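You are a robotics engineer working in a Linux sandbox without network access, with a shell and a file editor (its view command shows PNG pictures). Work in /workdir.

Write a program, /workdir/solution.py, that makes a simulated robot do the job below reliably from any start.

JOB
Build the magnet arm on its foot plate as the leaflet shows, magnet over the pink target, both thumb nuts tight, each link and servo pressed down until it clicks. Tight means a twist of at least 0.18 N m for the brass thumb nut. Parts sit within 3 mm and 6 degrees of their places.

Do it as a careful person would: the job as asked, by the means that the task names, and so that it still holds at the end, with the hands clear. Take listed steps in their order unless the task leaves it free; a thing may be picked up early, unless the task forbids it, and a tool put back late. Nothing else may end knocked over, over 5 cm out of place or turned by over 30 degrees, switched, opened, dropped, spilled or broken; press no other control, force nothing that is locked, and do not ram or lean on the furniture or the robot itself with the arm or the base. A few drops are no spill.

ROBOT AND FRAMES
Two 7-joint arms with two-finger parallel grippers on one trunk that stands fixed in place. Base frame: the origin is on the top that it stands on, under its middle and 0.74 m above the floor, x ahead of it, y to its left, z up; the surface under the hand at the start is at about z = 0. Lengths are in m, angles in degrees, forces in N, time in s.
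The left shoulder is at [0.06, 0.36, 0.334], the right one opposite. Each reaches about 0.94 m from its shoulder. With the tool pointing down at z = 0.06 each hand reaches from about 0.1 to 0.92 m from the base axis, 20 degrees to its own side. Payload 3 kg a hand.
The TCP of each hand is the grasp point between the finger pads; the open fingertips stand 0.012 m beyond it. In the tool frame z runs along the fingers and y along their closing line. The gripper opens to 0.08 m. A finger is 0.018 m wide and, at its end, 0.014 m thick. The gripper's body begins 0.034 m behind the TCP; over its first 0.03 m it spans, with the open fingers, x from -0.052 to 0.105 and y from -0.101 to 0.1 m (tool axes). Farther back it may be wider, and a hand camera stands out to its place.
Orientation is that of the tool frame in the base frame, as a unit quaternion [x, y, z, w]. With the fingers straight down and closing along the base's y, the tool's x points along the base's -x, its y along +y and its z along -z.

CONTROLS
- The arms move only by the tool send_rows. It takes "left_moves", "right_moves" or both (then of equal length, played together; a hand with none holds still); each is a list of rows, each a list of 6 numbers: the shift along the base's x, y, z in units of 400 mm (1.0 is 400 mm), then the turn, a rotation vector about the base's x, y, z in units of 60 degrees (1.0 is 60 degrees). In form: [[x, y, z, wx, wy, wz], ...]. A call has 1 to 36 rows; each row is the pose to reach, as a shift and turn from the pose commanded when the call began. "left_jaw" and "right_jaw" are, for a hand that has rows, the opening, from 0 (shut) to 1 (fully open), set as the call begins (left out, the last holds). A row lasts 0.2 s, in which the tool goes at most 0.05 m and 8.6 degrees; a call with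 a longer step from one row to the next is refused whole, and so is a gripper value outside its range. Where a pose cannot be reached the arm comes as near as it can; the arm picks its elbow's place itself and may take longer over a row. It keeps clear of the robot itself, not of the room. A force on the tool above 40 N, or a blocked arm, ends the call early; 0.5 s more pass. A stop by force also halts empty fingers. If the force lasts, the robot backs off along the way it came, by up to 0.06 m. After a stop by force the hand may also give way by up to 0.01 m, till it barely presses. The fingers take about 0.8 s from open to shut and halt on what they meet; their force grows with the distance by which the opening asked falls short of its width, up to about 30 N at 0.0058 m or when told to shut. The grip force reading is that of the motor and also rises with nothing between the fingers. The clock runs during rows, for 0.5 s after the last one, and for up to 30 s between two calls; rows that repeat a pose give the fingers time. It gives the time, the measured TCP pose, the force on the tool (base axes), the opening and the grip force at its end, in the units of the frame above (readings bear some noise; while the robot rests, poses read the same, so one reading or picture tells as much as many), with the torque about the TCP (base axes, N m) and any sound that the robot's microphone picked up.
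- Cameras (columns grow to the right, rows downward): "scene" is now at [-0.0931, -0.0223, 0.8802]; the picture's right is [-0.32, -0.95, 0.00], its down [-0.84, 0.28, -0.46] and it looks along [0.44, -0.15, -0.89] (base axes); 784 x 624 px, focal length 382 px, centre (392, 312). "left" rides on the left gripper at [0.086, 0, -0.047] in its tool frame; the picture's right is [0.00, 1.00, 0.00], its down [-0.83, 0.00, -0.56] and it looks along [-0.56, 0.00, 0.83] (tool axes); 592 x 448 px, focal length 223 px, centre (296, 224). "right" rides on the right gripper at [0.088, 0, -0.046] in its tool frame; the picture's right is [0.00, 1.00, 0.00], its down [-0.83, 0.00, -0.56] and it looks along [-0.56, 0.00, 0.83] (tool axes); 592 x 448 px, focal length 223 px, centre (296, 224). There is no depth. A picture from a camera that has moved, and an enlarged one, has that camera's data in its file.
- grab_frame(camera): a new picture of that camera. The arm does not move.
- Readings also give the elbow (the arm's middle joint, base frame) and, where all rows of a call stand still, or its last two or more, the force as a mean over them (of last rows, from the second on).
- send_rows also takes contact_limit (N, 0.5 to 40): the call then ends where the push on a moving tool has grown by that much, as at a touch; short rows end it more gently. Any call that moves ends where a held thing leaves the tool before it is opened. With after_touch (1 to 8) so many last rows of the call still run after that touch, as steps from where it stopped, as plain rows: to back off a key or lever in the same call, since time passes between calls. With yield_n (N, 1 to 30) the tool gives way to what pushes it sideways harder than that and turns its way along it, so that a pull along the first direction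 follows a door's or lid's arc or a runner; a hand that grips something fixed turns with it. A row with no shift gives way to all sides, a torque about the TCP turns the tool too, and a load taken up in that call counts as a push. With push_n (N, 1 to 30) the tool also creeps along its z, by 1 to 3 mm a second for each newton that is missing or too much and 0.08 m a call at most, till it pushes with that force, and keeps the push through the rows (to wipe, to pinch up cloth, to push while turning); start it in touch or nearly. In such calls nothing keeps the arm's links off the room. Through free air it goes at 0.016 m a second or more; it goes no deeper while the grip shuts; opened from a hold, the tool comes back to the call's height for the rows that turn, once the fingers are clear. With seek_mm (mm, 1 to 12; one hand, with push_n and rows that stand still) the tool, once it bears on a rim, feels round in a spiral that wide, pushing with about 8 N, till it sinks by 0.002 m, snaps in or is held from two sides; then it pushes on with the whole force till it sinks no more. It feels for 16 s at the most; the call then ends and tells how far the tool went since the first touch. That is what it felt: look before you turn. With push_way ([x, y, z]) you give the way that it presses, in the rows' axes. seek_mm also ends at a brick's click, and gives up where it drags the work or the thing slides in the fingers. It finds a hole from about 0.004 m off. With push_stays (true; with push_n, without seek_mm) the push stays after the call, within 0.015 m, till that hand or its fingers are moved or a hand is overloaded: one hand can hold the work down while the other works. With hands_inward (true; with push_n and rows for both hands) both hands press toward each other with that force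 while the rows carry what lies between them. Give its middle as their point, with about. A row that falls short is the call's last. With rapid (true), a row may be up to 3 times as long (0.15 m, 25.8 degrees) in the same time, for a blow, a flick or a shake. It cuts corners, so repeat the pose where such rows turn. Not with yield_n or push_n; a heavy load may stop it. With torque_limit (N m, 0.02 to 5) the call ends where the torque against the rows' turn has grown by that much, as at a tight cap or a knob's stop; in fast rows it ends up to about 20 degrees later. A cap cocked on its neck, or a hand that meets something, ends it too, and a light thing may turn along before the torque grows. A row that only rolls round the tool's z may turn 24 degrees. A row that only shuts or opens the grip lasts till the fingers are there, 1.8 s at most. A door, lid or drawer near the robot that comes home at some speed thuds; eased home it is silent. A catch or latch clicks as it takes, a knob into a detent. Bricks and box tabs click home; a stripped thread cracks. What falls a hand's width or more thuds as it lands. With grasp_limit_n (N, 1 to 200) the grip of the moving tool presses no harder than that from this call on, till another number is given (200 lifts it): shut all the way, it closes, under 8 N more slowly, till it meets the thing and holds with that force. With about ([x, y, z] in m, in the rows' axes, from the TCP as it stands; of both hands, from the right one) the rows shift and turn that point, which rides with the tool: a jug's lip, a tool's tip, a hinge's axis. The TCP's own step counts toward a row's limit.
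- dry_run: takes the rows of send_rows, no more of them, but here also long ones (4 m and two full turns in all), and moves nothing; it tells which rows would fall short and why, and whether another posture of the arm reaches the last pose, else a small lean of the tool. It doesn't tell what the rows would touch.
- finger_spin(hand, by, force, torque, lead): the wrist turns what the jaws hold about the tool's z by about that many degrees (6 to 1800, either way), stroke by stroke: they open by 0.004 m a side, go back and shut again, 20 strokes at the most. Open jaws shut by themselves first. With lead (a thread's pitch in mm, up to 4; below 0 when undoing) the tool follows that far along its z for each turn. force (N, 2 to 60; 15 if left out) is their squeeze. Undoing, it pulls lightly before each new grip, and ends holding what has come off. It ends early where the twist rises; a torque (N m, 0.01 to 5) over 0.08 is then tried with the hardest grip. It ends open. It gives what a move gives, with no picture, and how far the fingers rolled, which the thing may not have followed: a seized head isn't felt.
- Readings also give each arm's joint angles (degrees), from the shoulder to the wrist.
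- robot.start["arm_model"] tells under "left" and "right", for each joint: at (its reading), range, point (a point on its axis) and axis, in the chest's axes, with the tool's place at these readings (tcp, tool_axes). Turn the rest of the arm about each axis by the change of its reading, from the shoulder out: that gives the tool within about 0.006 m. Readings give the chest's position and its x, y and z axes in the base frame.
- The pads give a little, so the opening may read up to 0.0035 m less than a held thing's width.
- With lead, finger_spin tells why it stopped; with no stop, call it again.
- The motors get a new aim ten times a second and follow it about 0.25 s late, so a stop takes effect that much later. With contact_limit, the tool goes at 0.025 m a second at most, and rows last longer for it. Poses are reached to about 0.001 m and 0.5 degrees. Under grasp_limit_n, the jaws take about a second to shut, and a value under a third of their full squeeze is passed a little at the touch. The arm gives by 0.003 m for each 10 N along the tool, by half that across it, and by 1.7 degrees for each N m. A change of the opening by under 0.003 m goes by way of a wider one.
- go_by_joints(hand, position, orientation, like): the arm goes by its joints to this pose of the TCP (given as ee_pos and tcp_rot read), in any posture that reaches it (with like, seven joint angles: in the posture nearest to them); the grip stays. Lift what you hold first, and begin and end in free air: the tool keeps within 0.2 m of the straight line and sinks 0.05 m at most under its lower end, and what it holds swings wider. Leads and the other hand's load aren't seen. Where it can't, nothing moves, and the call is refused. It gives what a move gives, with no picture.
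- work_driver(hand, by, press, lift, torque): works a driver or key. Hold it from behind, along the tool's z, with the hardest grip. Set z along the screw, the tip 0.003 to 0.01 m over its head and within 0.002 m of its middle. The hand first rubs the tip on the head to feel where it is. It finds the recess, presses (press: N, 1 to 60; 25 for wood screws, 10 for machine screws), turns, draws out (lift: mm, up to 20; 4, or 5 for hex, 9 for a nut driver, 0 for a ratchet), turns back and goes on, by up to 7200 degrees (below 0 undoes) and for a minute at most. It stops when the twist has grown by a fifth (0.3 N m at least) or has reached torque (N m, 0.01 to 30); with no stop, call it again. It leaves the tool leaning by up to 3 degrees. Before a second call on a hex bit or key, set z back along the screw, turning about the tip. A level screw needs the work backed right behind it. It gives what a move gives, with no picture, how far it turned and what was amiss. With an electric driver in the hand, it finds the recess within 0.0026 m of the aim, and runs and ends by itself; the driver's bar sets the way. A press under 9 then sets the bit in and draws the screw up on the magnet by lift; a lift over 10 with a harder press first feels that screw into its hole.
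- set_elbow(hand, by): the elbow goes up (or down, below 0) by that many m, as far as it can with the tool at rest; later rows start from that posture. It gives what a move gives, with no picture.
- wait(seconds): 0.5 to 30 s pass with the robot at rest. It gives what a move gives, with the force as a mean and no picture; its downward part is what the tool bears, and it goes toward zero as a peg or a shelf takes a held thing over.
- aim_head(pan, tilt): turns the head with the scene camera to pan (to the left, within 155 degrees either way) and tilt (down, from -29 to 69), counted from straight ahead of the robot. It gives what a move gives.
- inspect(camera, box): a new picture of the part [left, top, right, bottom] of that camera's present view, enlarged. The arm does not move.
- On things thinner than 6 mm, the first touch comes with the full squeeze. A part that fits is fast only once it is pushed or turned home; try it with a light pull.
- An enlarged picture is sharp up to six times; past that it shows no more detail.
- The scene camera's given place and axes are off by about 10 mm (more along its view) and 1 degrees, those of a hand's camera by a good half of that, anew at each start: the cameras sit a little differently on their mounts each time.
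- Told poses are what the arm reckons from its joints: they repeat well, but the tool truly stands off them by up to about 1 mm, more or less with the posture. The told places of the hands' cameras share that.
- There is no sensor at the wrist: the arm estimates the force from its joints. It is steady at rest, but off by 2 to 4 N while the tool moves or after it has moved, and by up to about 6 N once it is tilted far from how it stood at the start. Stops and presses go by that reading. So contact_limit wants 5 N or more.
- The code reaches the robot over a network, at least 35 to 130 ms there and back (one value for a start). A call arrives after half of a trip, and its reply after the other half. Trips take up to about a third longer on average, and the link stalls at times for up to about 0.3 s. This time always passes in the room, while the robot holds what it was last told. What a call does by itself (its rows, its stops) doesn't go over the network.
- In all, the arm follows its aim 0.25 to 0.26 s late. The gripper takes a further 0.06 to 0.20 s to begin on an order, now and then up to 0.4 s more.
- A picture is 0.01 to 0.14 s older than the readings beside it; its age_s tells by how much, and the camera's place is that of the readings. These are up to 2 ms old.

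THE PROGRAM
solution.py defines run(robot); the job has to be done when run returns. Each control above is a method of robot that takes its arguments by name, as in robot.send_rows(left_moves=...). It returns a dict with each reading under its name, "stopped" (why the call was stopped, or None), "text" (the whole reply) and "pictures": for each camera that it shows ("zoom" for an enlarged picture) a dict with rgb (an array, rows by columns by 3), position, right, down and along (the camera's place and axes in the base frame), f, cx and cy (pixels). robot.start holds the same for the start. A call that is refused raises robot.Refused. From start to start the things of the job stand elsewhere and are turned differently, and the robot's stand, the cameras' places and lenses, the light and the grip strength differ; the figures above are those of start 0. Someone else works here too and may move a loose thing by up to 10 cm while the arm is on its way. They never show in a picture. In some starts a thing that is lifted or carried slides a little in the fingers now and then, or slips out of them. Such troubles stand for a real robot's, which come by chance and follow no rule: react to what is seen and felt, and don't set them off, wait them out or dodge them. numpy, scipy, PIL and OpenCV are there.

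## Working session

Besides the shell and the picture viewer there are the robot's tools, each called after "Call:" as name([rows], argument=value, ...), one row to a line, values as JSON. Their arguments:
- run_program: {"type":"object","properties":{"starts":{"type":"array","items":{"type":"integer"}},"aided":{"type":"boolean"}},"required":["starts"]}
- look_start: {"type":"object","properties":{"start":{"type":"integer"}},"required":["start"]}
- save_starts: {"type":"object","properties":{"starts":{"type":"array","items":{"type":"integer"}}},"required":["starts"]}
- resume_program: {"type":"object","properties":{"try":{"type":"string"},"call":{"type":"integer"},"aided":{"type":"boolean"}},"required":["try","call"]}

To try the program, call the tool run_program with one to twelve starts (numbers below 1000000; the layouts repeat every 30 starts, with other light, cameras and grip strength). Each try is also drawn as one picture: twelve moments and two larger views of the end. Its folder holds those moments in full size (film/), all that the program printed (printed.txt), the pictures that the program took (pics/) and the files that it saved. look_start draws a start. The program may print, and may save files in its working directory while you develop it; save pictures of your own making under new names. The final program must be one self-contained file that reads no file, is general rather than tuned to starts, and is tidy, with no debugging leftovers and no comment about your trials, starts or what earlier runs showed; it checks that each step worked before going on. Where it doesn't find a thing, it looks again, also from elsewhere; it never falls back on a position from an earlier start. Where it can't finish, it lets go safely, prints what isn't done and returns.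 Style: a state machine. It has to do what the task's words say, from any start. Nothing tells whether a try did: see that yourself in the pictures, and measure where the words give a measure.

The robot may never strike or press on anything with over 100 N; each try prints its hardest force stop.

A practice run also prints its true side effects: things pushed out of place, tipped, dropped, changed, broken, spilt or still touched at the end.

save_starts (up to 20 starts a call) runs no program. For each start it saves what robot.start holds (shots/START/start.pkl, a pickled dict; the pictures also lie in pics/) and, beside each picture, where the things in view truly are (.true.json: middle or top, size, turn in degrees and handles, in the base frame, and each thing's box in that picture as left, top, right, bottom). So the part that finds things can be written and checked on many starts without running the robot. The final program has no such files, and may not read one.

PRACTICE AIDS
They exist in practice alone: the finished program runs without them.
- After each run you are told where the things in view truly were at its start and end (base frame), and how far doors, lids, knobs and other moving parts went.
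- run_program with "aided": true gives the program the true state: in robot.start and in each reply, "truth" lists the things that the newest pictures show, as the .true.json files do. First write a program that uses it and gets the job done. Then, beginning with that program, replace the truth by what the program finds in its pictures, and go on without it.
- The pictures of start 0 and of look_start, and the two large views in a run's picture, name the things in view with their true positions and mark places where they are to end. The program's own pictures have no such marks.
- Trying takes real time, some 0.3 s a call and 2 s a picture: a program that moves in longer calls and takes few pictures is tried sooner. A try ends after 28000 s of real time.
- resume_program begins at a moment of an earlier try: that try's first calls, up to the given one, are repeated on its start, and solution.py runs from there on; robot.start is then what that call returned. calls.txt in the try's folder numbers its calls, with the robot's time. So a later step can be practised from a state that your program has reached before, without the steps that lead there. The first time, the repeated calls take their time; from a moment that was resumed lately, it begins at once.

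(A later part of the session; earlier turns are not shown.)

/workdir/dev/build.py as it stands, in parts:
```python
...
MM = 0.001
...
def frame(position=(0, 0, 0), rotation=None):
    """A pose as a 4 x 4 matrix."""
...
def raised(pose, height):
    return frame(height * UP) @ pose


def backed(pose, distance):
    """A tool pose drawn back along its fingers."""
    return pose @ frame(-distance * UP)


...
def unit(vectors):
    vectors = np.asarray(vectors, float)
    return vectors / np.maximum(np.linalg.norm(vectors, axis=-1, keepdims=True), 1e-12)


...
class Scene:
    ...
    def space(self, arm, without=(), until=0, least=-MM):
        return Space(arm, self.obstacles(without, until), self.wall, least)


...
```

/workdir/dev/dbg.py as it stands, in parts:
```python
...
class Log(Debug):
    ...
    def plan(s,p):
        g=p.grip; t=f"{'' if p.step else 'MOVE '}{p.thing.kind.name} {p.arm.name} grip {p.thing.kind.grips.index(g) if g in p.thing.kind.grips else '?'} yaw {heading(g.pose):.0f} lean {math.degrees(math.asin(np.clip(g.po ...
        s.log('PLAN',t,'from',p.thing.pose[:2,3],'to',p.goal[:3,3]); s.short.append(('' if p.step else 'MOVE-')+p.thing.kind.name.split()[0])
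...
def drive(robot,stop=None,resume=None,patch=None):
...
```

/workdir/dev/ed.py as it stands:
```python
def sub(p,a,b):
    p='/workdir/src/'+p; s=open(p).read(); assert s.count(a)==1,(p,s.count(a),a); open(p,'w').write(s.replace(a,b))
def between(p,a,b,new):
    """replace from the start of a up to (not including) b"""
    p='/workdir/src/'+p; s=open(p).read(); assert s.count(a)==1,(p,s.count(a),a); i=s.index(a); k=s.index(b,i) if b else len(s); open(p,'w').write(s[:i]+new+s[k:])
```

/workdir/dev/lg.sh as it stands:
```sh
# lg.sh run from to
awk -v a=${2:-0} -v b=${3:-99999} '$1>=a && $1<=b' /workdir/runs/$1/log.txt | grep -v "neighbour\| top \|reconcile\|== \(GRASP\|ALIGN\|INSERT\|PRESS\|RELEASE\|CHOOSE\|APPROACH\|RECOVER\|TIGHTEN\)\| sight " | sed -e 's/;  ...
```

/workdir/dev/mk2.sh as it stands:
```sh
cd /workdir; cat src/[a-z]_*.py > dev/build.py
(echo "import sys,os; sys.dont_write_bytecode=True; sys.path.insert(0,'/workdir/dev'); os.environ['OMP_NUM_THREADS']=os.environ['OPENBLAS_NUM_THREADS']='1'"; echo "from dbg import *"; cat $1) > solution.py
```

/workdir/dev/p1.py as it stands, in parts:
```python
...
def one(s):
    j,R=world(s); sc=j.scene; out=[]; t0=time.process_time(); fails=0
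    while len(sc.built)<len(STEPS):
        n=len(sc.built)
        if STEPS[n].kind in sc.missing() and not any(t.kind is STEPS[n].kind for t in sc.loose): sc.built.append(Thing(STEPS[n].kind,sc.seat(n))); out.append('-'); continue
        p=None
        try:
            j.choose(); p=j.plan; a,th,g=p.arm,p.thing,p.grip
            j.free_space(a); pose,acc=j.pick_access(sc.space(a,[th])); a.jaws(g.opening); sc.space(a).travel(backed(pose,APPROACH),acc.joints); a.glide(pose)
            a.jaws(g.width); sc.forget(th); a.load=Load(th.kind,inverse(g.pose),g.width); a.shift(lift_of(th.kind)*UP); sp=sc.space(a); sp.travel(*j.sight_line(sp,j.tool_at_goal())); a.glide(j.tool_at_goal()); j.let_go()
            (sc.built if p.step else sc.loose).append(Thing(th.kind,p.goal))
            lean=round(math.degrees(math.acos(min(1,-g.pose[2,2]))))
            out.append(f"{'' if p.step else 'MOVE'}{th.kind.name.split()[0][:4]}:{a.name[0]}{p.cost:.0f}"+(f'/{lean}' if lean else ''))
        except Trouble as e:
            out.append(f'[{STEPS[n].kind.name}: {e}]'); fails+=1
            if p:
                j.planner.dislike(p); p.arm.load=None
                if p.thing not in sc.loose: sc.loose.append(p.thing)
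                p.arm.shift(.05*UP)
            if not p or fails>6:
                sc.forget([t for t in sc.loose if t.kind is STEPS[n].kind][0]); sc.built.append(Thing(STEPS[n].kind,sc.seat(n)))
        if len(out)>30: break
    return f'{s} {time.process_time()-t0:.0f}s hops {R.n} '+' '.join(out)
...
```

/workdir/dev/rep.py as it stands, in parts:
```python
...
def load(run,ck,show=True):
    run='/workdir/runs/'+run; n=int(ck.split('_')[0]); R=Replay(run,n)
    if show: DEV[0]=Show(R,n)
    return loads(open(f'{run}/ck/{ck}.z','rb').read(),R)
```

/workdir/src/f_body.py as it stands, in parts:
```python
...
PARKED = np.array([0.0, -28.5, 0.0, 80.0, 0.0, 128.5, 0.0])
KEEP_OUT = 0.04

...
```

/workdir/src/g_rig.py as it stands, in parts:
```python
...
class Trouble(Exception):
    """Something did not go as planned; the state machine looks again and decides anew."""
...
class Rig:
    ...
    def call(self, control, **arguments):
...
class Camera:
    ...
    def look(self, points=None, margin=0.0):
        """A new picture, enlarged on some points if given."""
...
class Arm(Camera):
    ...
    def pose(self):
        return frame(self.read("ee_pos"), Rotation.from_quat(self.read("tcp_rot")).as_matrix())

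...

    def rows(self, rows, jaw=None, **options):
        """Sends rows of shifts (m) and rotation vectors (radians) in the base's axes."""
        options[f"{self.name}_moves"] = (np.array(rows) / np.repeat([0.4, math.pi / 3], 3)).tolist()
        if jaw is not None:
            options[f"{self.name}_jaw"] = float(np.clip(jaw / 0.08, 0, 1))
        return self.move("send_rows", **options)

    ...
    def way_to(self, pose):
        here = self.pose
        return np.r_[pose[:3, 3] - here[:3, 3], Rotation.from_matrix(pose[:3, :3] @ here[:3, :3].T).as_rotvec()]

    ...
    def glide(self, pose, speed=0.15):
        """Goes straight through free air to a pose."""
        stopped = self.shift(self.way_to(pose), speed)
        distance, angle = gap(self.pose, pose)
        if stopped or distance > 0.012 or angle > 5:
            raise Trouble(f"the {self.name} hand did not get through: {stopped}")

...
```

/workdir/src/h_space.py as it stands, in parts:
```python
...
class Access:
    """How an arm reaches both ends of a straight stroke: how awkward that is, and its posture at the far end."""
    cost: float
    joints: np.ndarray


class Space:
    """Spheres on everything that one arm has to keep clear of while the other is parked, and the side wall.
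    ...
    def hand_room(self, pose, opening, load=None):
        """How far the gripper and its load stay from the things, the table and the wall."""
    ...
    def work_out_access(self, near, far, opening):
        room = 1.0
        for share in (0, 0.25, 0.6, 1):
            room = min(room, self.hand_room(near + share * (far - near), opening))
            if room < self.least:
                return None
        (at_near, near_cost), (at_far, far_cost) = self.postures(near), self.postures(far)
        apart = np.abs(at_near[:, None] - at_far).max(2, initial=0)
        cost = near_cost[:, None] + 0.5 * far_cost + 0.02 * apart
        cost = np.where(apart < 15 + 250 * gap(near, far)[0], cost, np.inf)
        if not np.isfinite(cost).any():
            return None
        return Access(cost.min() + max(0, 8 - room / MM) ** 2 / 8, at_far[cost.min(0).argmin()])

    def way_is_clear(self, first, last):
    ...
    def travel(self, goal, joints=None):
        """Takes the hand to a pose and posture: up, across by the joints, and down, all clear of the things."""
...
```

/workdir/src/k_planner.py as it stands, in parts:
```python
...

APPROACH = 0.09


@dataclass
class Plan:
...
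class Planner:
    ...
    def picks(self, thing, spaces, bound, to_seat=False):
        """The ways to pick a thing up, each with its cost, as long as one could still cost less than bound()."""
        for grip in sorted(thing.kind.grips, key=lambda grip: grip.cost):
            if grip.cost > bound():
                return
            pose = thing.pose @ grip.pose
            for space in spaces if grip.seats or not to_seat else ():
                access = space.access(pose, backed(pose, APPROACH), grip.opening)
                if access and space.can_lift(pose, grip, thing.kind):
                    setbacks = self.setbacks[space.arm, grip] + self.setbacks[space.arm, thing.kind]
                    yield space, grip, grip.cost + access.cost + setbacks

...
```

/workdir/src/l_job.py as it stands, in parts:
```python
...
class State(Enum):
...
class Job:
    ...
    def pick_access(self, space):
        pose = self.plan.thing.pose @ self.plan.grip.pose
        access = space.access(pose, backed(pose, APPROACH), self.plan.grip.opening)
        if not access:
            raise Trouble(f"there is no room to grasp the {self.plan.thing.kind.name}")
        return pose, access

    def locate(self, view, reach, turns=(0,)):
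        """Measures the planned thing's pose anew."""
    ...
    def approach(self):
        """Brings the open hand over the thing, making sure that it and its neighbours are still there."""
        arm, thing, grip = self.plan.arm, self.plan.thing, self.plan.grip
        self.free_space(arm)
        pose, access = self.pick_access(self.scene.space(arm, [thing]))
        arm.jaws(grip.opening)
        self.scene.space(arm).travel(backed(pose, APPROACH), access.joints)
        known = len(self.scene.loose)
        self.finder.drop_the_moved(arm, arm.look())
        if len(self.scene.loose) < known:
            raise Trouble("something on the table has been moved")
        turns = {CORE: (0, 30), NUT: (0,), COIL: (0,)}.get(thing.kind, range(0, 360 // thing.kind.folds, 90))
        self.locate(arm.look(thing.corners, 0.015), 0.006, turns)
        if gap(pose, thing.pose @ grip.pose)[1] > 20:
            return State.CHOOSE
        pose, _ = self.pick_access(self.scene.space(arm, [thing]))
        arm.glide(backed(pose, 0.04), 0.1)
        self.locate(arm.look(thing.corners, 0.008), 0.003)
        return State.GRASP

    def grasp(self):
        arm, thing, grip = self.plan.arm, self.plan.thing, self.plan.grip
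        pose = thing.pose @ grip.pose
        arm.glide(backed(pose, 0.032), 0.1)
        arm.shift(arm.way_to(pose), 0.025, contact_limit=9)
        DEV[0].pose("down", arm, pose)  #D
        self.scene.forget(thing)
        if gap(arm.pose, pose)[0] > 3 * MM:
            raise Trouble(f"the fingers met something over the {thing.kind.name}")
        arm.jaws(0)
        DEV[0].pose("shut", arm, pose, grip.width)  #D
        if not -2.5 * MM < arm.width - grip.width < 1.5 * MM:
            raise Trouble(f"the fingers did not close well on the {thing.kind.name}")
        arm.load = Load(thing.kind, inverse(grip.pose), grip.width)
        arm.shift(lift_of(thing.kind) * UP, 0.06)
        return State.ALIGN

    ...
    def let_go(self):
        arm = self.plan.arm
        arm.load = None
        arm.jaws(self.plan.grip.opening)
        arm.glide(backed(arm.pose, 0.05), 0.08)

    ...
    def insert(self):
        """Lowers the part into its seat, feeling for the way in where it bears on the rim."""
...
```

```bash
cd /workdir/dev; export OMP_NUM_THREADS=1 OPENBLAS_NUM_THREADS=1; cat > /tmp/e.py <<'E'
import sys; sys.path.insert(0,'/workdir/dev')
from ed import *
sub('f_body.py','KEEP_OUT = 0.04','KEEP_OUT = 0.032')
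sub('h_space.py','''    """How an arm reaches both ends of a straight stroke: how awkward that is, and its posture at the far end."""
    cost: float
    joints: np.ndarray
''','''    """How an arm makes a straight stroke: how awkward that is, and its pose and posture at the far end."""
    cost: float
    far: np.ndarray
    joints: np.ndarray
''')
sub('h_space.py','''        return Access(cost.min() + max(0, 8 - room / MM) ** 2 / 8, at_far[cost.min(0).argmin()])
''','''        return Access(cost.min() + max(0, 8 - room / MM) ** 2 / 8, far, at_far[cost.min(0).argmin()])

    def approach(self, pose, opening):
        """The stroke to a grip: along the fingers if there is room for that, else from straight above; or None."""
        for far in backed(pose, 0.09), raised(pose, 0.08), backed(pose, 0.05):
            access = self.access(pose, far, opening)
            if access or self.hand_room(pose, opening) < self.least:
                return access
        return None
''')
sub('k_planner.py','''APPROACH = 0.09


''','')
sub('k_planner.py','space.access(pose, backed(pose, APPROACH), grip.opening)','space.approach(pose, grip.opening)')
sub('l_job.py','space.access(pose, backed(pose, APPROACH), self.plan.grip.opening)','space.approach(pose, self.plan.grip.opening)')
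sub('l_job.py','''        self.scene.space(arm).travel(backed(pose, APPROACH), access.joints)
''','''        self.scene.space(arm).travel(access.far, access.joints)
''')
sub('l_job.py','''        pose, _ = self.pick_access(self.scene.space(arm, [thing]))
        arm.glide(backed(pose, 0.04), 0.1)
        self.locate(arm.look(thing.corners, 0.008), 0.003)
        return State.GRASP
''','''        pose, access = self.pick_access(self.scene.space(arm, [thing]))
        if not arm.can_reach(pose):
            raise Trouble(f"the {arm.name} hand cannot get to the {thing.kind.name} this way")
        self.plan.retreat = unit(access.far[:3, 3] - pose[:3, 3])
        arm.glide(frame(0.04 * self.plan.retreat) @ pose, 0.1)
        self.locate(arm.look(thing.corners, 0.008), 0.003)
        return State.GRASP
''')
sub('l_job.py','''        arm.glide(backed(pose, 0.032), 0.1)
''','''        arm.glide(frame(0.032 * self.plan.retreat) @ pose, 0.1)
''')
sub('k_planner.py','''    cost: float

    @property
    def hover''','''    cost: float
    retreat: np.ndarray | None = None

    @property
    def hover''')
sub('g_rig.py','''    def rows(self, rows, jaw=None, **options):
        """Sends rows of shifts (m) and rotation vectors (radians) in the base's axes."""
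        options[f"{self.name}_moves"] = (np.array(rows) / np.repeat([0.4, math.pi / 3], 3)).tolist()
''','''    def moves(self, rows):
        """Rows of shifts (m) and rotation vectors (radians) in the base's axes, as the robot takes them."""
        return {f"{self.name}_moves": (np.array(rows) / np.repeat([0.4, math.pi / 3], 3)).tolist()}

    def can_reach(self, pose):
        rows = np.linspace(0, 1, 5)[1:, None] * self.way_to(pose)
        return "fall short" not in self.rig.call("dry_run", **self.moves(rows))["text"]

    def rows(self, rows, jaw=None, **options):
        options.update(self.moves(rows))
''')
E
python /tmp/e.py; sh mk.sh; sed -i 's/travel(backed(pose,APPROACH),acc.joints)/travel(acc.far,acc.joints)/' p1.py; grep -h "dry_run" -A3 ../runs/020_start0/calls.txt | head -20; cat ../runs/020_start0/printed.txt | head -20 | cut -c1-400; time python -B p1.py
```

```text
7 12.3 s dry_run
8 12.4 s dry_run
9 12.5 s dry_run
10 12.6 s dry_run
11 12.8 s dry_run
12 12.9 s dry_run
13 13.0 s dry_run
14 13.1 s dry_run
15 16.0 s go_by_joints
16 18.9 s go_by_joints
17 19.1 s dry_run
18 19.2 s dry_run
19 19.3 s dry_run
20 19.4 s dry_run
21 19.5 s dry_run
22 19.6 s dry_run
23 19.8 s dry_run
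24 19.9 s dry_run
25 22.0 s go_by_joints
26 22.1 s dry_run
the right hand cannot reach its goal
the right hand cannot reach its goal
144
{'stopped': None, 'text': "left hand would fall short: row 23, 24, 25, 26, 27, 28, 29, 30, 31, 32, 33, 34, 35 (row 23: the arm would meet the robot's body; short by 0.006 m and 0.0 degrees; no clear posture reaches the last pose from here)", 'left hand would fall short': "row 23, 24, 25, 26, 27, 28, 29, 30, 31, 32, 33, 34, 35 (row 23: the arm would meet the robot's body; short by 0.006 m and 0.0 d
left hand would fall short: row 34, 35 (row 34: the arm would meet the robot's body; short by 0.004 m and 0.0 degrees; no clear posture reaches the last pose from here; it does with the tool turned by [-10.0, 11.0, 0.0] degrees about the base axes)
0 30s hops 63 base:l2 bras:r2 MOVEred:r3 bras:l4 grey:l11/15 shou:l3 red:r3 elbo:r16/30 MOVEyell:r19/45 yell:l5 blue:r13/15 red:r6 stee:r10
1 24s hops 78 [base servo: there is no clear way for the right arm] MOVEelbo:l16/30 base:r2 bras:r4 MOVEbras:l13/20 bras:r2 grey:l12 shou:r7/15 red:l3 elbo:l15/15 yell:l4 blue:l14/15 red:r7 stee:l9
2 35s hops 75 base:l5 bras:r4 MOVEred:l3 bras:r2 grey:r7 shou:r3 red:l2 elbo:l16/30 MOVEyell:r8 yell:l6 blue:l11 red:r6 stee:l10
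3 17s hops 67 base:r11 bras:l4 bras:r2 grey:l7/15 shou:r3 red:l6 elbo:l2 MOVEyell:r13 yell:r9 blue:r2 red:r7 stee:l9
4 11s hops 49 base:l2 bras:r4 bras:r6 grey:r3 shou:r4 red:l2 - yell:l9 blue:l2 red:r5 stee:l8
5 26s hops 69 MOVEelbo:r3 base:r2 bras:l2 bras:r3 MOVEshou:r3 grey:r11/15 shou:r3 red:l3 elbo:r3 MOVEyell:l18/15 yell:r4 blue:r8 red:r12/15 stee:r13/15
6 15s hops 70 base:l2 bras:l6 bras:l6 grey:l3 shou:r2 red:r22/45 elbo:l9/15 MOVEyell:r13 yell:l8 blue:l14/15 red:r5 stee:l8
7 11s hops 67 base:l11 bras:r3 bras:l5 grey:r3 shou:r11/15 red:l2 elbo:r4 yell:l7 blue:l2 red:r14/15 stee:l7
8 16s hops 46 base:r18/30 bras:r2 bras:r3 grey:r10 shou:r5 red:l2 elbo:l3 yell:l18/30 blue:r8 red:r12/15 stee:l14/15
9 18s hops 71 base:l13/15 bras:l8 MOVEbras:r10/20 bras:r7 grey:l12 shou:l3 red:r2 elbo:r12 yell:l7 blue:r2 red:l5 stee:r17/30
10 17s hops 79 base:r39/30 bras:l2 MOVEred:r3 bras:l2 grey:r2 shou:r3 red:r3 elbo:l6 yell:r22 blue:l8/15 red:r5 stee:l13/15
11 25s hops 68 MOVEelbo:r15/30 base:r4 bras:l3 bras:l4 grey:l3 shou:r12 red:r3 elbo:r11/15 yell:r22/15 blue:r12/15 red:l11/15 stee:r12/15
12 19s hops 59 base:l3 bras:l2 bras:l3 grey:r8 shou:r3 red:l13/15 elbo:l5 MOVEyell:l13/15 yell:l8 blue:l7 red:r13/15 stee:l10
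13 24s hops 72 base:r4 bras:r2 MOVEbras:r10/20 bras:r3 grey:l12 shou:r6 red:l2 elbo:l2 MOVEyell:r19/15 yell:l3 blue:r2 red:l10/15 stee:l11
14 24s hops 41 base:r2 bras:r2 MOVEbras:r7/20 bras:r2 grey:r2 shou:r3 red:l8/15 elbo:l3 yell:l9 blue:l4 red:l14/15 stee:l8
15 16s hops 51 base:r3 bras:l3 bras:l3 grey:r18/15 shou:r2 red:l3 elbo:l13 yell:l7 blue:l14/15 red:l18/30 stee:l11
16 18s hops 44 base:r4 bras:r2 bras:l3 grey:l3 shou:l2 red:l2 elbo:l7 yell:r10/15 blue:l2 red:l16/45 stee:l13/15
17 13s hops 51 base:r6 bras:r2 bras:r2 MOVEgrey:r6 grey:r3 shou:r2 red:l3 elbo:l10/15 yell:r6 blue:r7 red:l4 stee:l12/15
18 9s hops 65 base:l25/30 bras:r2 bras:r4 grey:l2 shou:r11/15 red:l9/15 elbo:l2 yell:r20/15 blue:l3 red:r9 stee:l10
19 8s hops 41 base:r2 bras:r4 bras:r8 grey:r9/15 shou:r4 red:r4 elbo:l3 yell:l10 blue:r10 red:r4 stee:l12
real	3m12.489s
user	6m19.614s
sys	0m0.430s
```

```bash
cd /workdir; cat > /tmp/e.py <<'E'
import sys; sys.path.insert(0,'/workdir/dev')
from ed import *
sub('l_job.py','arm.glide(backed(arm.pose, 0.05), 0.08)','arm.glide(raised(arm.pose, 0.05), 0.08)')
E
python /tmp/e.py; cat > dev/r2.py <<'E'
def run(robot): drive(robot,stop=lambda job,state: job.troubles.total()>2 or len(job.scene.built)>=4)
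E
sh dev/mk2.sh dev/r2.py
```

```text
(no output)
```

Call:
run_program(starts=[4,7], aided=true)

```text
start 4: the program ran to its end; ended at 518 s after 366 calls; force stops 0; side effects: none; picture: runs/021_start4/film.png
truly, at the start (base frame, m): base servo middle [0.201, -0.054, 0.024], turned 175.0 degrees; red magnet coil middle [0.454, -0.069, 0.027], turned 119.0 degrees; steel magnet core middle [0.357, -0.356, 0.047], turned 85.0 degrees; brass thumb nut middle [0.299, 0.337, 0.008], turned -76.0 degrees; brass thumb nut middle [0.282, 0.097, 0.008], turned -160.0 degrees; grey turntable middle [0.179, 0.068, 0.011], turned -21.0 degrees; shoulder servo middle [0.435, 0.145, 0.026], turned -92.0 degrees; red link middle [0.431, -0.279, 0.055], turned -5.0 degrees; yellow link middle [0.21, -0.136, 0.018], turned 18.0 degrees; blue magnet bracket middle [0.342, -0.226, 0.006], turned -57.0 degrees; magnet arm leaflet middle [0.602, -0.051, 0.133], turned -92.0 degrees; drilled wood block middle [0.357, -0.356, 0.025], turned -95.0 degrees
truly, at the end (base frame, m): base servo middle [0.354, 0.03, 0.037], turned -90.0 degrees; red magnet coil middle [0.454, -0.069, 0.027], turned 119.0 degrees; steel magnet core middle [0.357, -0.356, 0.047], turned 85.0 degrees; brass thumb nut middle [0.299, 0.337, 0.008], turned -76.0 degrees; brass thumb nut middle [0.354, 0.073, 0.061], turned 87.0 degrees; grey turntable middle [0.179, 0.068, 0.011], turned -21.0 degrees; shoulder servo middle [0.435, 0.145, 0.026], turned -92.0 degrees; red link middle [0.431, -0.279, 0.055], turned -5.0 degrees; elbow servo middle [0.239, -0.451, 0.021], turned 147.0 degrees; yellow link middle [0.21, -0.136, 0.018], turned 18.0 degrees; blue magnet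 bracket middle [0.342, -0.226, 0.006], turned -57.0 degrees; drilled wood block middle [0.357, -0.356, 0.025], turned -95.0 degrees
base brass [221 the nut does not get tight] [295 the right arm was stopped: stopped (right hand): the arm was blocked; the commanded pose is now the measured one] [366 the right arm was stopped: stopped (right hand): the arm was blocked; the commanded pose is now the measured one] | built 1 t 518 calls 366 cpu 52 mem 230

start 7: the program ran to its end; ended at 487 s after 374 calls; force stops 2, the hardest at 41 N; side effects: arm nut is still touched; arm nut is still touched; picture: runs/021_start7/film.png
truly, at the start (base frame, m): base servo middle [0.451, 0.029, 0.024], turned -107.0 degrees; red magnet coil middle [0.308, 0.235, 0.027], turned -18.0 degrees; steel magnet core middle [0.385, -0.294, 0.047], turned 106.0 degrees; brass thumb nut middle [0.248, 0.196, 0.008], turned 152.0 degrees; brass thumb nut middle [0.314, -0.186, 0.008], turned -153.0 degrees; grey turntable middle [0.223, 0.076, 0.011], turned -136.0 degrees; shoulder servo middle [0.127, 0.031, 0.026], turned 23.0 degrees; red link middle [0.444, -0.198, 0.055], turned 82.0 degrees; elbow servo middle [0.463, -0.086, 0.021], turned 112.0 degrees; yellow link middle [0.166, -0.065, 0.018], turned -15.0 degrees; blue magnet bracket middle [0.168, -0.143, 0.006], turned -154.0 degrees; magnet arm leaflet middle [0.609, -0.008, 0.133], turned -87.0 degrees; drilled wood block middle [0.385, -0.294, 0.025], turned -74.0 degrees
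truly, at the end (base frame, m): base servo middle [0.355, 0.03, 0.037], turned -90.0 degrees; red magnet coil middle [0.308, 0.235, 0.027], turned -18.0 degrees; steel magnet core middle [0.385, -0.294, 0.047], turned 106.0 degrees; brass thumb nut middle [0.354, 0.073, 0.061], turned -2.0 degrees; brass thumb nut middle [0.354, 0.072, 0.078], turned -69.0 degrees; grey turntable middle [0.223, 0.076, 0.011], turned -136.0 degrees; shoulder servo middle [0.127, 0.031, 0.026], turned 23.0 degrees; red link middle [0.444, -0.198, 0.055], turned 82.0 degrees; elbow servo middle [0.463, -0.086, 0.021], turned 112.0 degrees; yellow link middle [0.166, -0.065, 0.018], turned -15.0 degrees; blue magnet bracket middle [0.168, -0.143, 0.006], turned -154.0 degrees; magnet arm leaflet middle [0.609, -0.008, 0.133], turned -87.0 degrees; drilled wood block middle [0.385, -0.294, 0.025], turned -74.0 degrees; red thumb nut middle [0.224, 0.441, 0.081], turned -90.0 degrees; black output gear middle [0.224, 0.441, 0.048], turned -90.0 degrees; blue bridge middle [0.224, 0.46, 0.052], turned -90.0 degrees
base brass [222 the nut does not get tight] brass [367 the brass thumb nut does not find its way in] [374 the left hand did not get through: stopped in row 1 (left hand): the force on the tool passed its limit at 40 N (the readings are from after the stop); the commanded pose is now the measured one] | built 1 t 487 calls 374 cpu 47 mem 216
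```

```bash
cd /workdir/dev; sh lg.sh 021_start4 40 400 230
```

```text
67 99s PLAN base servo left grip 0 yaw 0 lean 0 cost 2.4 from [0.2,-0.053] to [0.353,0.03,0.013]
75 114s fit left base servo 0.70 n894 x3.5 tilt 0.1 err [-1.5,0.6,-0.1] yaw -0.4
78 116s fit left base servo 0.64 n870 x4.3 tilt 0.0 err [-1.6,0.5,0.1] yaw -0.4
80 119s down off [-0.461,0.008,-0.423] 0.4deg F [-0.4,0.,0.] T [-0.14,0.11,0.09] w 43.0
81 120s shut off [-0.461,0.108,-0.423] 0.4deg F [-0.2,-0.2,0.] T [-0.14,0.12,0.07] w 31.7 0.032
84 124s fit left base servo 0.59 n756 x2.8 tilt 0.3 err [-1.5,-0.9,0.2] yaw -0.4 moved [2.3,-1.2,-0.5,2.1,-8.,0.6]
84 124s fit left foot plate 0.66 n599 x1.6 tilt 0.1 moved [0.1,-0.6,0.2,-2.4,0.2,-1.5]
87 127s fit left base servo 0.60 n754 x4.9 tilt 0.4 err [-0.8,-0.5,1.1] yaw 0.1 moved [-0.3,-0.1,0.2,2.6,1.4,0.1]
92 131s over off [0.5,-0.2,14.8] rot [-0.215,0.213,0.06] F [0.6,-0.3,-1.2] T [-0.08,0.21,-0.08] w 31.7
93 133s mouth off [0.2,-0.2,6.] rot [-0.215,0.213,0.06] F [1.,0.1,-0.7] T [-0.11,0.25,-0.07] w 31.7
94 134s send_rows {contact_limit: 6} row 3 (left hand): TOUCH
94 134s slide off [0.241,-0.509,0.114] rot [-0.215,0.051,0.061] F [0.3,-0.4,0.3] T [-0.13,0.14,-0.14] w 31.7
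95 136s push off [0.5,-1.1,0.1] rot [-0.296,0.294,0.06] F [-1.1,2.6,16.] T [-0.42,0.17,-0.34] w 31.7
98 139s fit left base servo 0.67 n831 x4.0 tilt 0.1 err [-0.749,-0.63,-0.357] yaw 0.0 moved [-0.8,-0.4,0.1,0.9,0.6,2.4]
98 139s PLAN nut right grip 0 yaw 0 lean 0 cost 2.5 from [0.282,0.097] to [0.353,0.073,0.049]
107 156s fit right nut 0.75 n331 x7.6 tilt 0.2 err [-0.719,-0.238,0.446] yaw 10.0
110 158s fit right nut 0.80 n325 x10.3 tilt 0.2 err [-0.986,-0.322,0.562] yaw 10.0
112 161s down off [0.021,-0.082,0.138] 0.2deg F [0.9,0.5,0.4] T [-0.06,0.05,0.11] w 36.8
113 162s shut off [-0.079,-0.182,0.038] 0.2deg F [0.9,0.6,0.1] T [-0.09,0.05,0.09] w 24.6 0.026
116 166s fit right nut 0.67 n233 x5.4 tilt 0.5 err [-0.468,0.024,0.569] yaw 10.2 moved [0.1,-0.,-0.2,-1.5,6.5,0.]
116 166s fit right foot plate 0.72 n388 x4.4 tilt 0.2 moved [-0.2,-0.1,-0.1,-3.,-1.8,-1.3]
119 169s fit right nut 0.88 n240 x10.7 tilt 0.2 err [-0.417,0.418,0.643] yaw 10.8 truetilt 1 moved [0.1,0.6,0.2,0.4,-4.9,0.]
120 170s over off [0.2,0.2,12.3] rot [0.019,0.314,-0.076] F [-1.3,-0.4,0.1] T [-0.01,-0.22,-0.03] w 24.6
121 171s send_rows {contact_limit: 6} row 6 (right hand): TOUCH
121 171s mouth off [-0.2,0.1,5.9] rot [0.1,0.233,-0.076] F [-0.5,-0.3,1.7] T [-0.03,-0.1,0.03] w 24.6
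122 174s stroke off [0.2,-0.9,-0.491] 0.7deg F [-2.,-2.6,-1.] T [-0.09,-0.21,0.08] w 24.6 -131 [85.1,26.,-26.6,131.6,26.3,26.7,97.8]
127 179s stroke off [-0.1,-0.7,-0.455] 0.4deg F [-1.2,-5.4,0.] T [0.,-0.01,-0.06] w 24.6 -28.6 [122.2,52.,-64.5,126.4,67.5,50.8,118.7]
132 184s stroke off [0.4,0.9,0.225] 0.5deg F [-0.8,2.8,-1.2] T [0.06,-0.38,-0.04] w 25.1 -9.3 [122.3,52.,-64.5,126.5,68.1,50.2,118.3]
137 189s stroke off [0.2,-0.1,0.104] 0.2deg F [-2.4,-0.8,-1.2] T [0.11,-0.21,0.07] w 24.8 -9.4 [122.2,51.5,-64.1,126.6,67.,49.6,118.8]
142 194s stroke off [0.6,0.9,-0.318] 0.2deg F [-1.5,-2.3,1.5] T [0.1,-0.2,-0.04] w 24.6 -9.8 [122.3,52.,-64.3,126.4,67.4,50.1,118.7]
147 199s stroke off [0.3,0.,-0.639] 0.3deg F [0.1,-0.5,-1.3] T [0.13,-0.23,0.02] w 25.1 -9.6 [122.,51.8,-64.3,126.4,67.4,50.4,118.5]
152 204s stroke off [0.3,0.,-0.862] 0.2deg F [0.6,-0.7,-1.1] T [-0.01,-0.11,0.08] w 24.8 -10 [122.4,52.1,-64.4,126.5,67.6,50.1,118.9]
157 209s stroke off [0.,-0.2,-0.183] 0.2deg F [2.2,-1.7,2.3] T [0.08,-0.07,0.09] w 24.6 -9.6 [122.4,51.9,-64.4,126.5,67.5,50.1,119.]
162 214s stroke off [0.4,0.6,0.096] 0.0deg F [-2.,-2.4,1.1] T [0.14,-0.18,0.08] w 25.1 -9.5 [122.2,51.7,-64.3,126.4,67.2,50.1,119.1]
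167 218s stroke off [0.1,-0.2,0.374] 0.1deg F [0.2,-0.2,-1.7] T [-0.08,-0.04,0.07] w 24.8 -9.8 [122.5,52.1,-64.7,126.5,67.5,50.5,119.]
172 223s stroke off [0.2,0.1,0.454] 0.1deg F [-0.9,-1.2,-2.4] T [0.06,-0.22,0.03] w 24.6 -9.2 [122.4,52.1,-64.7,126.4,67.6,50.6,118.8]
177 227s stroke off [0.3,0.2,-0.367] 0.3deg F [-1.3,-0.9,2.7] T [-0.04,-0.14,0.] w 25.1 -9.4 [122.6,52.2,-64.7,126.6,68.3,50.4,118.5]
182 232s stroke off [0.1,0.3,-0.086] 0.1deg F [0.,-0.6,0.1] T [0.05,-0.3,0.02] w 24.8 -8.7 [122.6,52.5,-64.9,126.3,67.9,51.,118.4]
187 236s stroke off [0.2,0.2,-0.409] 0.0deg F [-1.3,-0.5,1.4] T [0.04,-0.18,0.] w 24.6 -10.3 [122.2,51.8,-64.3,126.4,67.4,50.2,119.]
192 241s stroke off [0.4,0.3,-0.131] 0.1deg F [-2.2,-1.,1.9] T [0.11,-0.15,-0.01] w 25.1 -9.9 [122.5,52.1,-64.6,126.5,67.6,50.3,119.]
197 246s stroke off [0.3,0.,0.148] 0.3deg F [3.,1.,2.6] T [-0.07,-0.07,-0.02] w 24.8 -9.5 [122.6,52.,-64.6,126.6,67.7,50.,118.4]
202 250s stroke off [0.4,0.3,-0.374] 0.2deg F [0.2,2.,-0.8] T [-0.07,-0.02,0.09] w 24.6 -9.6 [122.3,52.1,-64.6,126.3,67.4,50.6,118.6]
207 255s stroke off [0.,-0.7,-0.696] 0.4deg F [-1.,0.5,-0.8] T [0.12,-0.07,0.01] w 25.1 -10.1 [122.4,51.9,-64.5,126.7,68.,50.2,118.5]
212 260s stroke off [0.1,0.2,-0.615] 0.4deg F [2.4,0.2,-0.8] T [0.13,-0.16,0.08] w 24.8 -8.4 [122.7,52.3,-64.7,126.5,67.6,50.2,117.5]
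217 264s stroke off [0.1,0.1,0.061] 0.4deg F [0.6,-1.3,2.1] T [0.04,-0.05,0.08] w 24.6 -10.9 [122.5,52.4,-64.9,126.3,67.8,51.2,118.7]
221 267s TROUBLE the nut does not get tight
223 270s == SEARCH 
295 395s go_by_joints {hand: right} stopped (right hand): the arm was blocked; the commanded pose is now the measured one
295 395s TROUBLE the right arm was stopped: stopped (right hand): the arm was blocked; the commanded pose is now the measured one
295 395s == SEARCH 
366 518s go_by_joints {hand: right} stopped (right hand): the arm was blocked; the commanded pose is now the measured one
366 518s TROUBLE the right arm was stopped: stopped (right hand): the arm was blocked; the commanded pose is now the measured one
```

```bash
cd /workdir/dev; cat calls.py; python -B calls.py 021_start4 120 128 | cut -c1-260; python -B - <<'E'
import pickle,numpy as np
f=open('/workdir/runs/021_start4/rec.pkl','rb')
R={}
try:
    while True: r=pickle.load(f); R[r[0]]=r
except EOFError: pass
print(np.round(np.array(R[122][2]['right_moves'])*[400,400,400,60,60,60],1)); print(R[122][3]['text'][:900])
print(R[0][3]['arm_model']['right']['axis'],R[0][3]['arm_model']['right']['tool_axes'],R[0][3]['arm_model']['right']['at'])
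for n in (294,295,366): print(n,R[n][1],R[n][2],R[n][3]['right_joint angles'],R[n][3]['right_ee_pos'],R[n][3]['left_joint angles'])
E
```

```text
from rep import *
R=Replay('/workdir/runs/'+sys.argv[1],0)
for n in range(int(sys.argv[2]),int(sys.argv[3])+1):
    _,c,a,r=R.rec[n]; h=a.get('hand') or next((k[:-6] for k in a if k.endswith('_moves')),None)
    if not h: print(n,c); continue
    s=f'{n} {c[:5]} {h[0]} '
    if c=='go_by_joints': s+=fmt(np.array(a['position']))+' like '+str(np.round(a['like']).astype(int))
    elif c=='send_rows': s+=f"{len(a[h+'_moves'])}x"+fmt(np.array(a[h+'_moves'][-1])*np.repeat([400,60],3))
    if r: s+=' -> '+fmt(np.array(r[h+'_ee_pos']))+str(np.round(r[h+'_joint angles']).astype(int))+' '+' '.join(l for l in r['text'].splitlines() if 'short' in l or 'reach' in l or 'limit' in l)[:200]
    else: s+=' REFUSED'
    print(' '.join(s.split()))
120 send_ r 1x[0.8,-0.,-4.9,-0.2,0.,0.1] -> [0.354,0.074,0.079][ 54 22 1 132 -1 25 -33]
121 send_ r 6x[-0.,-0.,-9.,0.,0.,0.] -> [0.354,0.074,0.072][ 54 23 1 132 -1 24 -33]
122 send_ r 8x[0.,0.,-0.7,0.4,0.9,-150.8] -> [0.354,0.073,0.072][ 85 26 -27 132 26 27 98]
123 send_ r 1x[0.,0.,0.,0.,0.,0.] -> [0.354,0.073,0.072][ 85 26 -26 132 26 27 98]
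124 send_ r 1x[0.,0.,-0.,-0.,-0.1,10.] -> [0.354,0.074,0.072][ 83 26 -24 132 24 26 89]
125 send_ r 1x[-0.2,0.,0.891,-0.567,0.142,0.001] -> [0.354,0.074,0.072][ 83 26 -25 131 24 27 90]
126 send_ r 1x[0.,0.,0.,0.,0.,0.] -> [0.353,0.073,0.072][ 83 26 -25 131 24 27 90]
127 send_ r 13x[0.,0.,-0.7,0.2,0.5,-274.1] -> [0.354,0.073,0.072][122 52 -64 126 68 51 119] right hand out of reach, approached as far as the arm can: row 4 (row 4: the arm would meet the robot's body; short by 0.0 m and 14.0 degrees)
128 send_ r 1x[0.,0.,0.,0.,0.,0.] -> [0.354,0.073,0.072][122 52 -64 126 67 51 119]
[[ 0.000e+00  0.000e+00 -7.000e-01  0.000e+00  0.000e+00 -0.000e+00]
 [ 0.000e+00  0.000e+00 -7.000e-01  1.000e-01  1.000e-01 -2.150e+01]
 [ 0.000e+00  0.000e+00 -7.000e-01  1.000e-01  2.000e-01 -4.310e+01]
 [ 0.000e+00  0.000e+00 -7.000e-01  2.000e-01  4.000e-01 -6.460e+01]
 [ 0.000e+00  0.000e+00 -7.000e-01  2.000e-01  5.000e-01 -8.620e+01]
 [ 0.000e+00  0.000e+00 -7.000e-01  3.000e-01  6.000e-01 -1.077e+02]
 [ 0.000e+00  0.000e+00 -7.000e-01  4.000e-01  7.000e-01 -1.293e+02]
 [ 0.000e+00  0.000e+00 -7.000e-01  4.000e-01  9.000e-01 -1.508e+02]]
clock: 173.5
left_ee_pos: [0.3193, 0.3597, 0.7473]
left_tcp_rot: [0.002, 1.0, -0.002, -0.001]
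left_ft_force: [1.0, 0.5, 0.0]
left_wrist_torque: [-0.26, 0.16, -0.04]
left_grip_width: 0.0428
left_gripper_force: 0.0
left_joint angles: [0.5, -28.5, -0.3, 80.0, 0.1, 128.5, 0.1]
left_elbow: [-0.0179, 0.361, 0.6512]
right_ee_pos: [0.3539, 0.0727, 0.072]
right_tcp_rot: [0.505, 0.863, 0.006, -0.001]
right_ft_force: [-2.0, -2.6, -1.0]
right_wrist_torque: [-0.09, -0.21, 0.08]
right_grip_width: 0.0246
right_gripper_force: 42.8
right_joint angles: [85.1, 26.0, -26.6, 131.6, 26.3, 26.7, 97.8]
right_elbow: [0.1141, -0.1589, 0.5862]
right joints allow a turn about the tool's z of: [40.0, -360.0]
chest position: [-0.0001, -0.0001, 0.3341]
chest axes: [[1.0, 0.0, 0.0], [0.0, 1.0, 0.0], [0.0, 0.0, 1.0]]
head pan, tilt: [-0.1, 62.1]
[[0.0, 0.0, 1.0], [0.3544, 0.9351, 0.0], [-0.4679, 0.1773, 0.8658], [0.3502, 0.9367, -0.0026], [0.8546, -0.3206, -0.4085], [0.3513, 0.9363, -0.0001], [-0.0002, 0.0, -1.0]] [[-1.0, 0.0001, 0.0002], [0.0002, 1.0, 0.0], [-0.0002, 0.0, -1.0]] [-20.75, -30.03, 0.29, 144.14, 0.16, 65.9, -20.56]Traceback (most recent call last):
  File "<stdin>", line 9, in <module>
KeyError: 'right_joint angles'
```

```bash
cd /workdir/dev; python -B calls.py 021_start4 286 300 | cut -c1-260; python -B calls.py 021_start4 358 366 | cut -c1-260;  sh lg.sh 021_start7 96 130 230; sh lg.sh 021_start7 215 400 230 | grep -v stroke
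```

```text
286 go_by l [0.28,0.434,0.38] like [ -18 -64 -1 160 0 84 -198] -> [0.28,0.434,0.38][ -15 -64 -3 160 -2 84 -196]
287 send_ l 1x[0.,0.,0.,0.,0.,0.] -> [0.28,0.434,0.38][ -15 -64 -3 160 -2 84 -196]
288 grab_frame
289 go_by l [0.319,0.408,0.591] like [ -8 -46 -1 120 -1 106 -98] -> [0.319,0.408,0.591][ -9 -46 -1 120 -1 106 -99]
290 go_by l [0.319,0.36,0.748] like [ 0 -28 0 80 0 128 0] -> [0.319,0.36,0.748][ 0 -29 0 80 0 128 0]
291 go_by r [0.442,-0.406,0.59] like [ 18 -29 -17 108 -8 99 -99] -> [0.443,-0.405,0.589][ 18 -29 -17 108 -8 99 -99]
292 go_by r [0.481,-0.376,0.38] like [ 36 -29 -33 136 -17 70 -198] -> [0.481,-0.376,0.38][ 36 -30 -34 136 -17 70 -197]
293 send_ r 1x[0.,0.,0.,0.,0.,0.] -> [0.481,-0.376,0.38][ 36 -29 -34 136 -17 70 -197]
294 grab_frame
295 go_by r [0.261,-0.376,0.38] like [ 16 -73 -13 162 -13 91 -198] -> [0.37,-0.373,0.396][ 28 -50 -24 149 -16 80 -197]
296 go_by r [0.37,-0.403,0.598] like [ 14 -40 -12 114 -8 104 -98] -> [0.37,-0.404,0.598][ 14 -40 -12 114 -8 104 -98]
297 go_by r [0.319,-0.36,0.748] like [ 0 -28 0 80 0 128 0] -> [0.319,-0.36,0.747][ -1 -29 0 80 0 128 0]
298 inspect
299 inspect
300 inspect
358 send_ l 1x[0.,0.,0.,0.,0.,0.] -> [0.28,0.434,0.38][ -15 -64 -2 160 -2 84 -196]
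359 grab_frame
360 go_by l [0.319,0.407,0.591] like [ -8 -46 -1 120 -1 106 -98] -> [0.319,0.407,0.591][ -9 -46 0 120 -1 106 -99]
361 go_by l [0.319,0.36,0.748] like [ 0 -28 0 80 0 128 0] -> [0.319,0.36,0.748][ 0 -28 0 80 0 129 0]
362 go_by r [0.443,-0.405,0.589] like [ 18 -29 -17 108 -8 99 -99] -> [0.443,-0.405,0.59][ 19 -29 -17 108 -8 99 -99]
363 go_by r [0.481,-0.376,0.38] like [ 36 -29 -33 136 -17 70 -198] -> [0.481,-0.376,0.38][ 36 -29 -33 136 -17 70 -198]
364 send_ r 1x[0.,0.,0.,0.,0.,0.] -> [0.481,-0.376,0.38][ 36 -29 -33 136 -17 70 -198]
365 grab_frame
366 go_by r [0.261,-0.376,0.38] like [ 16 -73 -13 162 -13 91 -198] -> [0.37,-0.373,0.395][ 28 -50 -24 149 -16 79 -197]
96 131s fit left base servo 0.60 n980 x4.4 tilt 0.3 err [-1.8,-0.5,-0.4] yaw 0.0 moved [-0.6,-0.9,0.2,-4.2,-1.6,1.2]
96 131s PLAN nut right grip 0 yaw 0 lean 0 cost 2.5 from [0.248,0.197] to [0.354,0.074,0.049]
105 146s fit right nut 0.79 n331 x7.6 tilt 0.2 err [-0.466,0.587,0.305] yaw -2.0
108 148s fit right nut 0.82 n331 x10.3 tilt 0.3 err [-0.505,0.582,0.681] yaw -2.0
110 151s down off [-0.245,-0.767,-0.38] 0.4deg F [-0.3,1.4,-1.8] T [-0.16,-0.05,0.08] w 36.7
111 152s shut off [-0.245,-0.867,-0.38] 0.4deg F [0.7,1.8,-1.3] T [-0.2,0.07,0.03] w 25.4 0.026
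114 156s fit right nut 0.80 n234 x5.8 tilt 0.5 err [0.3,0.8,1.1] yaw -2.7 moved [0.,-0.,-0.1,-0.6,4.8,0.]
114 156s fit right foot plate 0.75 n385 x4.7 tilt 0.1 moved [-0.5,0.1,-0.5,-0.7,-0.8,-1.3]
117 158s fit right nut 0.92 n236 x10.6 tilt 0.5 err [-0.615,0.877,0.443] yaw -2.7 truetilt 1 moved [0.3,0.4,-0.1,-0.5,1.1,0.]
121 162s over off [0.2,-0.1,11.9] rot [-0.305,-0.096,0.274] F [-0.8,-0.1,-1.9] T [0.,-0.16,0.] w 25.4
122 163s send_rows {contact_limit: 6} row 6 (right hand): TOUCH
122 163s mouth off [-0.2,-0.2,5.9] rot [-0.305,-0.096,0.274] F [-0.9,-0.5,-1.2] T [-0.06,-0.18,-0.07] w 25.4
123 166s stroke off [0.3,-2.2,-0.4] 0.3deg F [-2.9,-7.7,2.8] T [-0.17,-0.27,0.01] w 25.4 -132 [83.4,25.9,-25.2,131.2,24.8,27.4,98.7]
128 172s stroke off [-0.5,-2.2,-0.9] 0.5deg F [-0.7,-7.6,-0.1] T [-0.03,0.16,-0.04] w 24.8 -28.8 [122.2,52.2,-64.5,126.4,67.5,50.8,118.9]
222 257s TROUBLE the nut does not get tight
224 260s == SEARCH 
339 431s PLAN nut left grip 0 yaw 0 lean 0 cost 6.6 from [0.315,-0.186] to [0.354,0.074,0.049]
347 444s fit left nut 0.77 n326 x7.4 tilt 0.2 err [-1.5,0.1,-0.1] yaw 3.0
350 446s fit left nut 0.80 n322 x9.8 tilt 0.2 err [-1.6,0.2,-0.] yaw 3.0
352 450s down off [0.092,0.079,-0.353] 0.2deg F [-3.3,0.1,0.8] T [-0.01,-0.34,0.1] w 36.7
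353 451s shut off [0.092,0.179,-0.453] 0.2deg F [-2.9,-0.4,1.1] T [0.06,-0.3,0.09] w 25.4 0.026
357 455s fit left nut 0.68 n260 x4.8 tilt 0.4 err [-1.4,0.3,0.8] yaw 2.8 moved [1.5,-1.,-0.9,-1.1,7.7,0.]
357 455s fit left foot plate 0.77 n1121 x2.1 tilt 0.1 moved [0.7,-1.,-0.3,-2.3,0.3,-1.8]
360 458s fit left nut 0.81 n261 x10.9 tilt 0.5 err [-1.5,-0.4,0.6] yaw 2.8 moved [-0.2,-0.4,-1.3,1.7,9.,-0.]
365 462s over off [-0.1,-0.5,20.9] rot [0.037,0.016,0.14] F [-12.3,5.7,31.4] T [-0.05,-0.36,0.06] w 25.4
366 463s send_rows {contact_limit: 6} row 3 (left hand): the force on the tool passed its limit at 41 N (the readings are from after the stop); the commanded pose is now the measured one
366 463s mouth off [0.2,-0.4,20.7] rot [0.037,0.016,0.14] F [-4.,1.,3.1] T [-0.05,-0.5,-0.02] w 25.4
367 480s seek off [3.6,-0.3,20.5] rot [0.034,-0.146,-0.185] F [-2.6,5.2,7.3] T [-0.12,-0.19,0.13] w 25.4
367 480s TROUBLE the nut does not find its way in
370 483s fit left nut 0.64 n260 x4.7 tilt 1.2 err [-1.3,0.1,0.3] yaw 4.3 truetilt 2 moved [0.1,0.1,-0.3,17.7,9.2,-0.4]
370 483s fit left foot plate 0.74 n1033 x2.1 tilt 0.2 moved [0.9,-1.5,-0.3,-3.5,-1.6,-2.1]
373 486s fit left nut 0.77 n267 x11.0 tilt 3.0 err [-1.2,0.,0.8] yaw 3.8 truetilt 3 moved [0.2,0.3,-0.6,48.2,26.9,-1.1]
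374 487s send_rows {} row 1 (left hand): the force on the tool passed its limit at 40 N (the readings are from after the stop); the commanded pose is now the measured one
374 487s TROUBLE the left hand did not get through: row 1 (left hand): the force on the tool passed its limit at 40 N (the readings are from after the stop); the commanded pose is now the measured one
```

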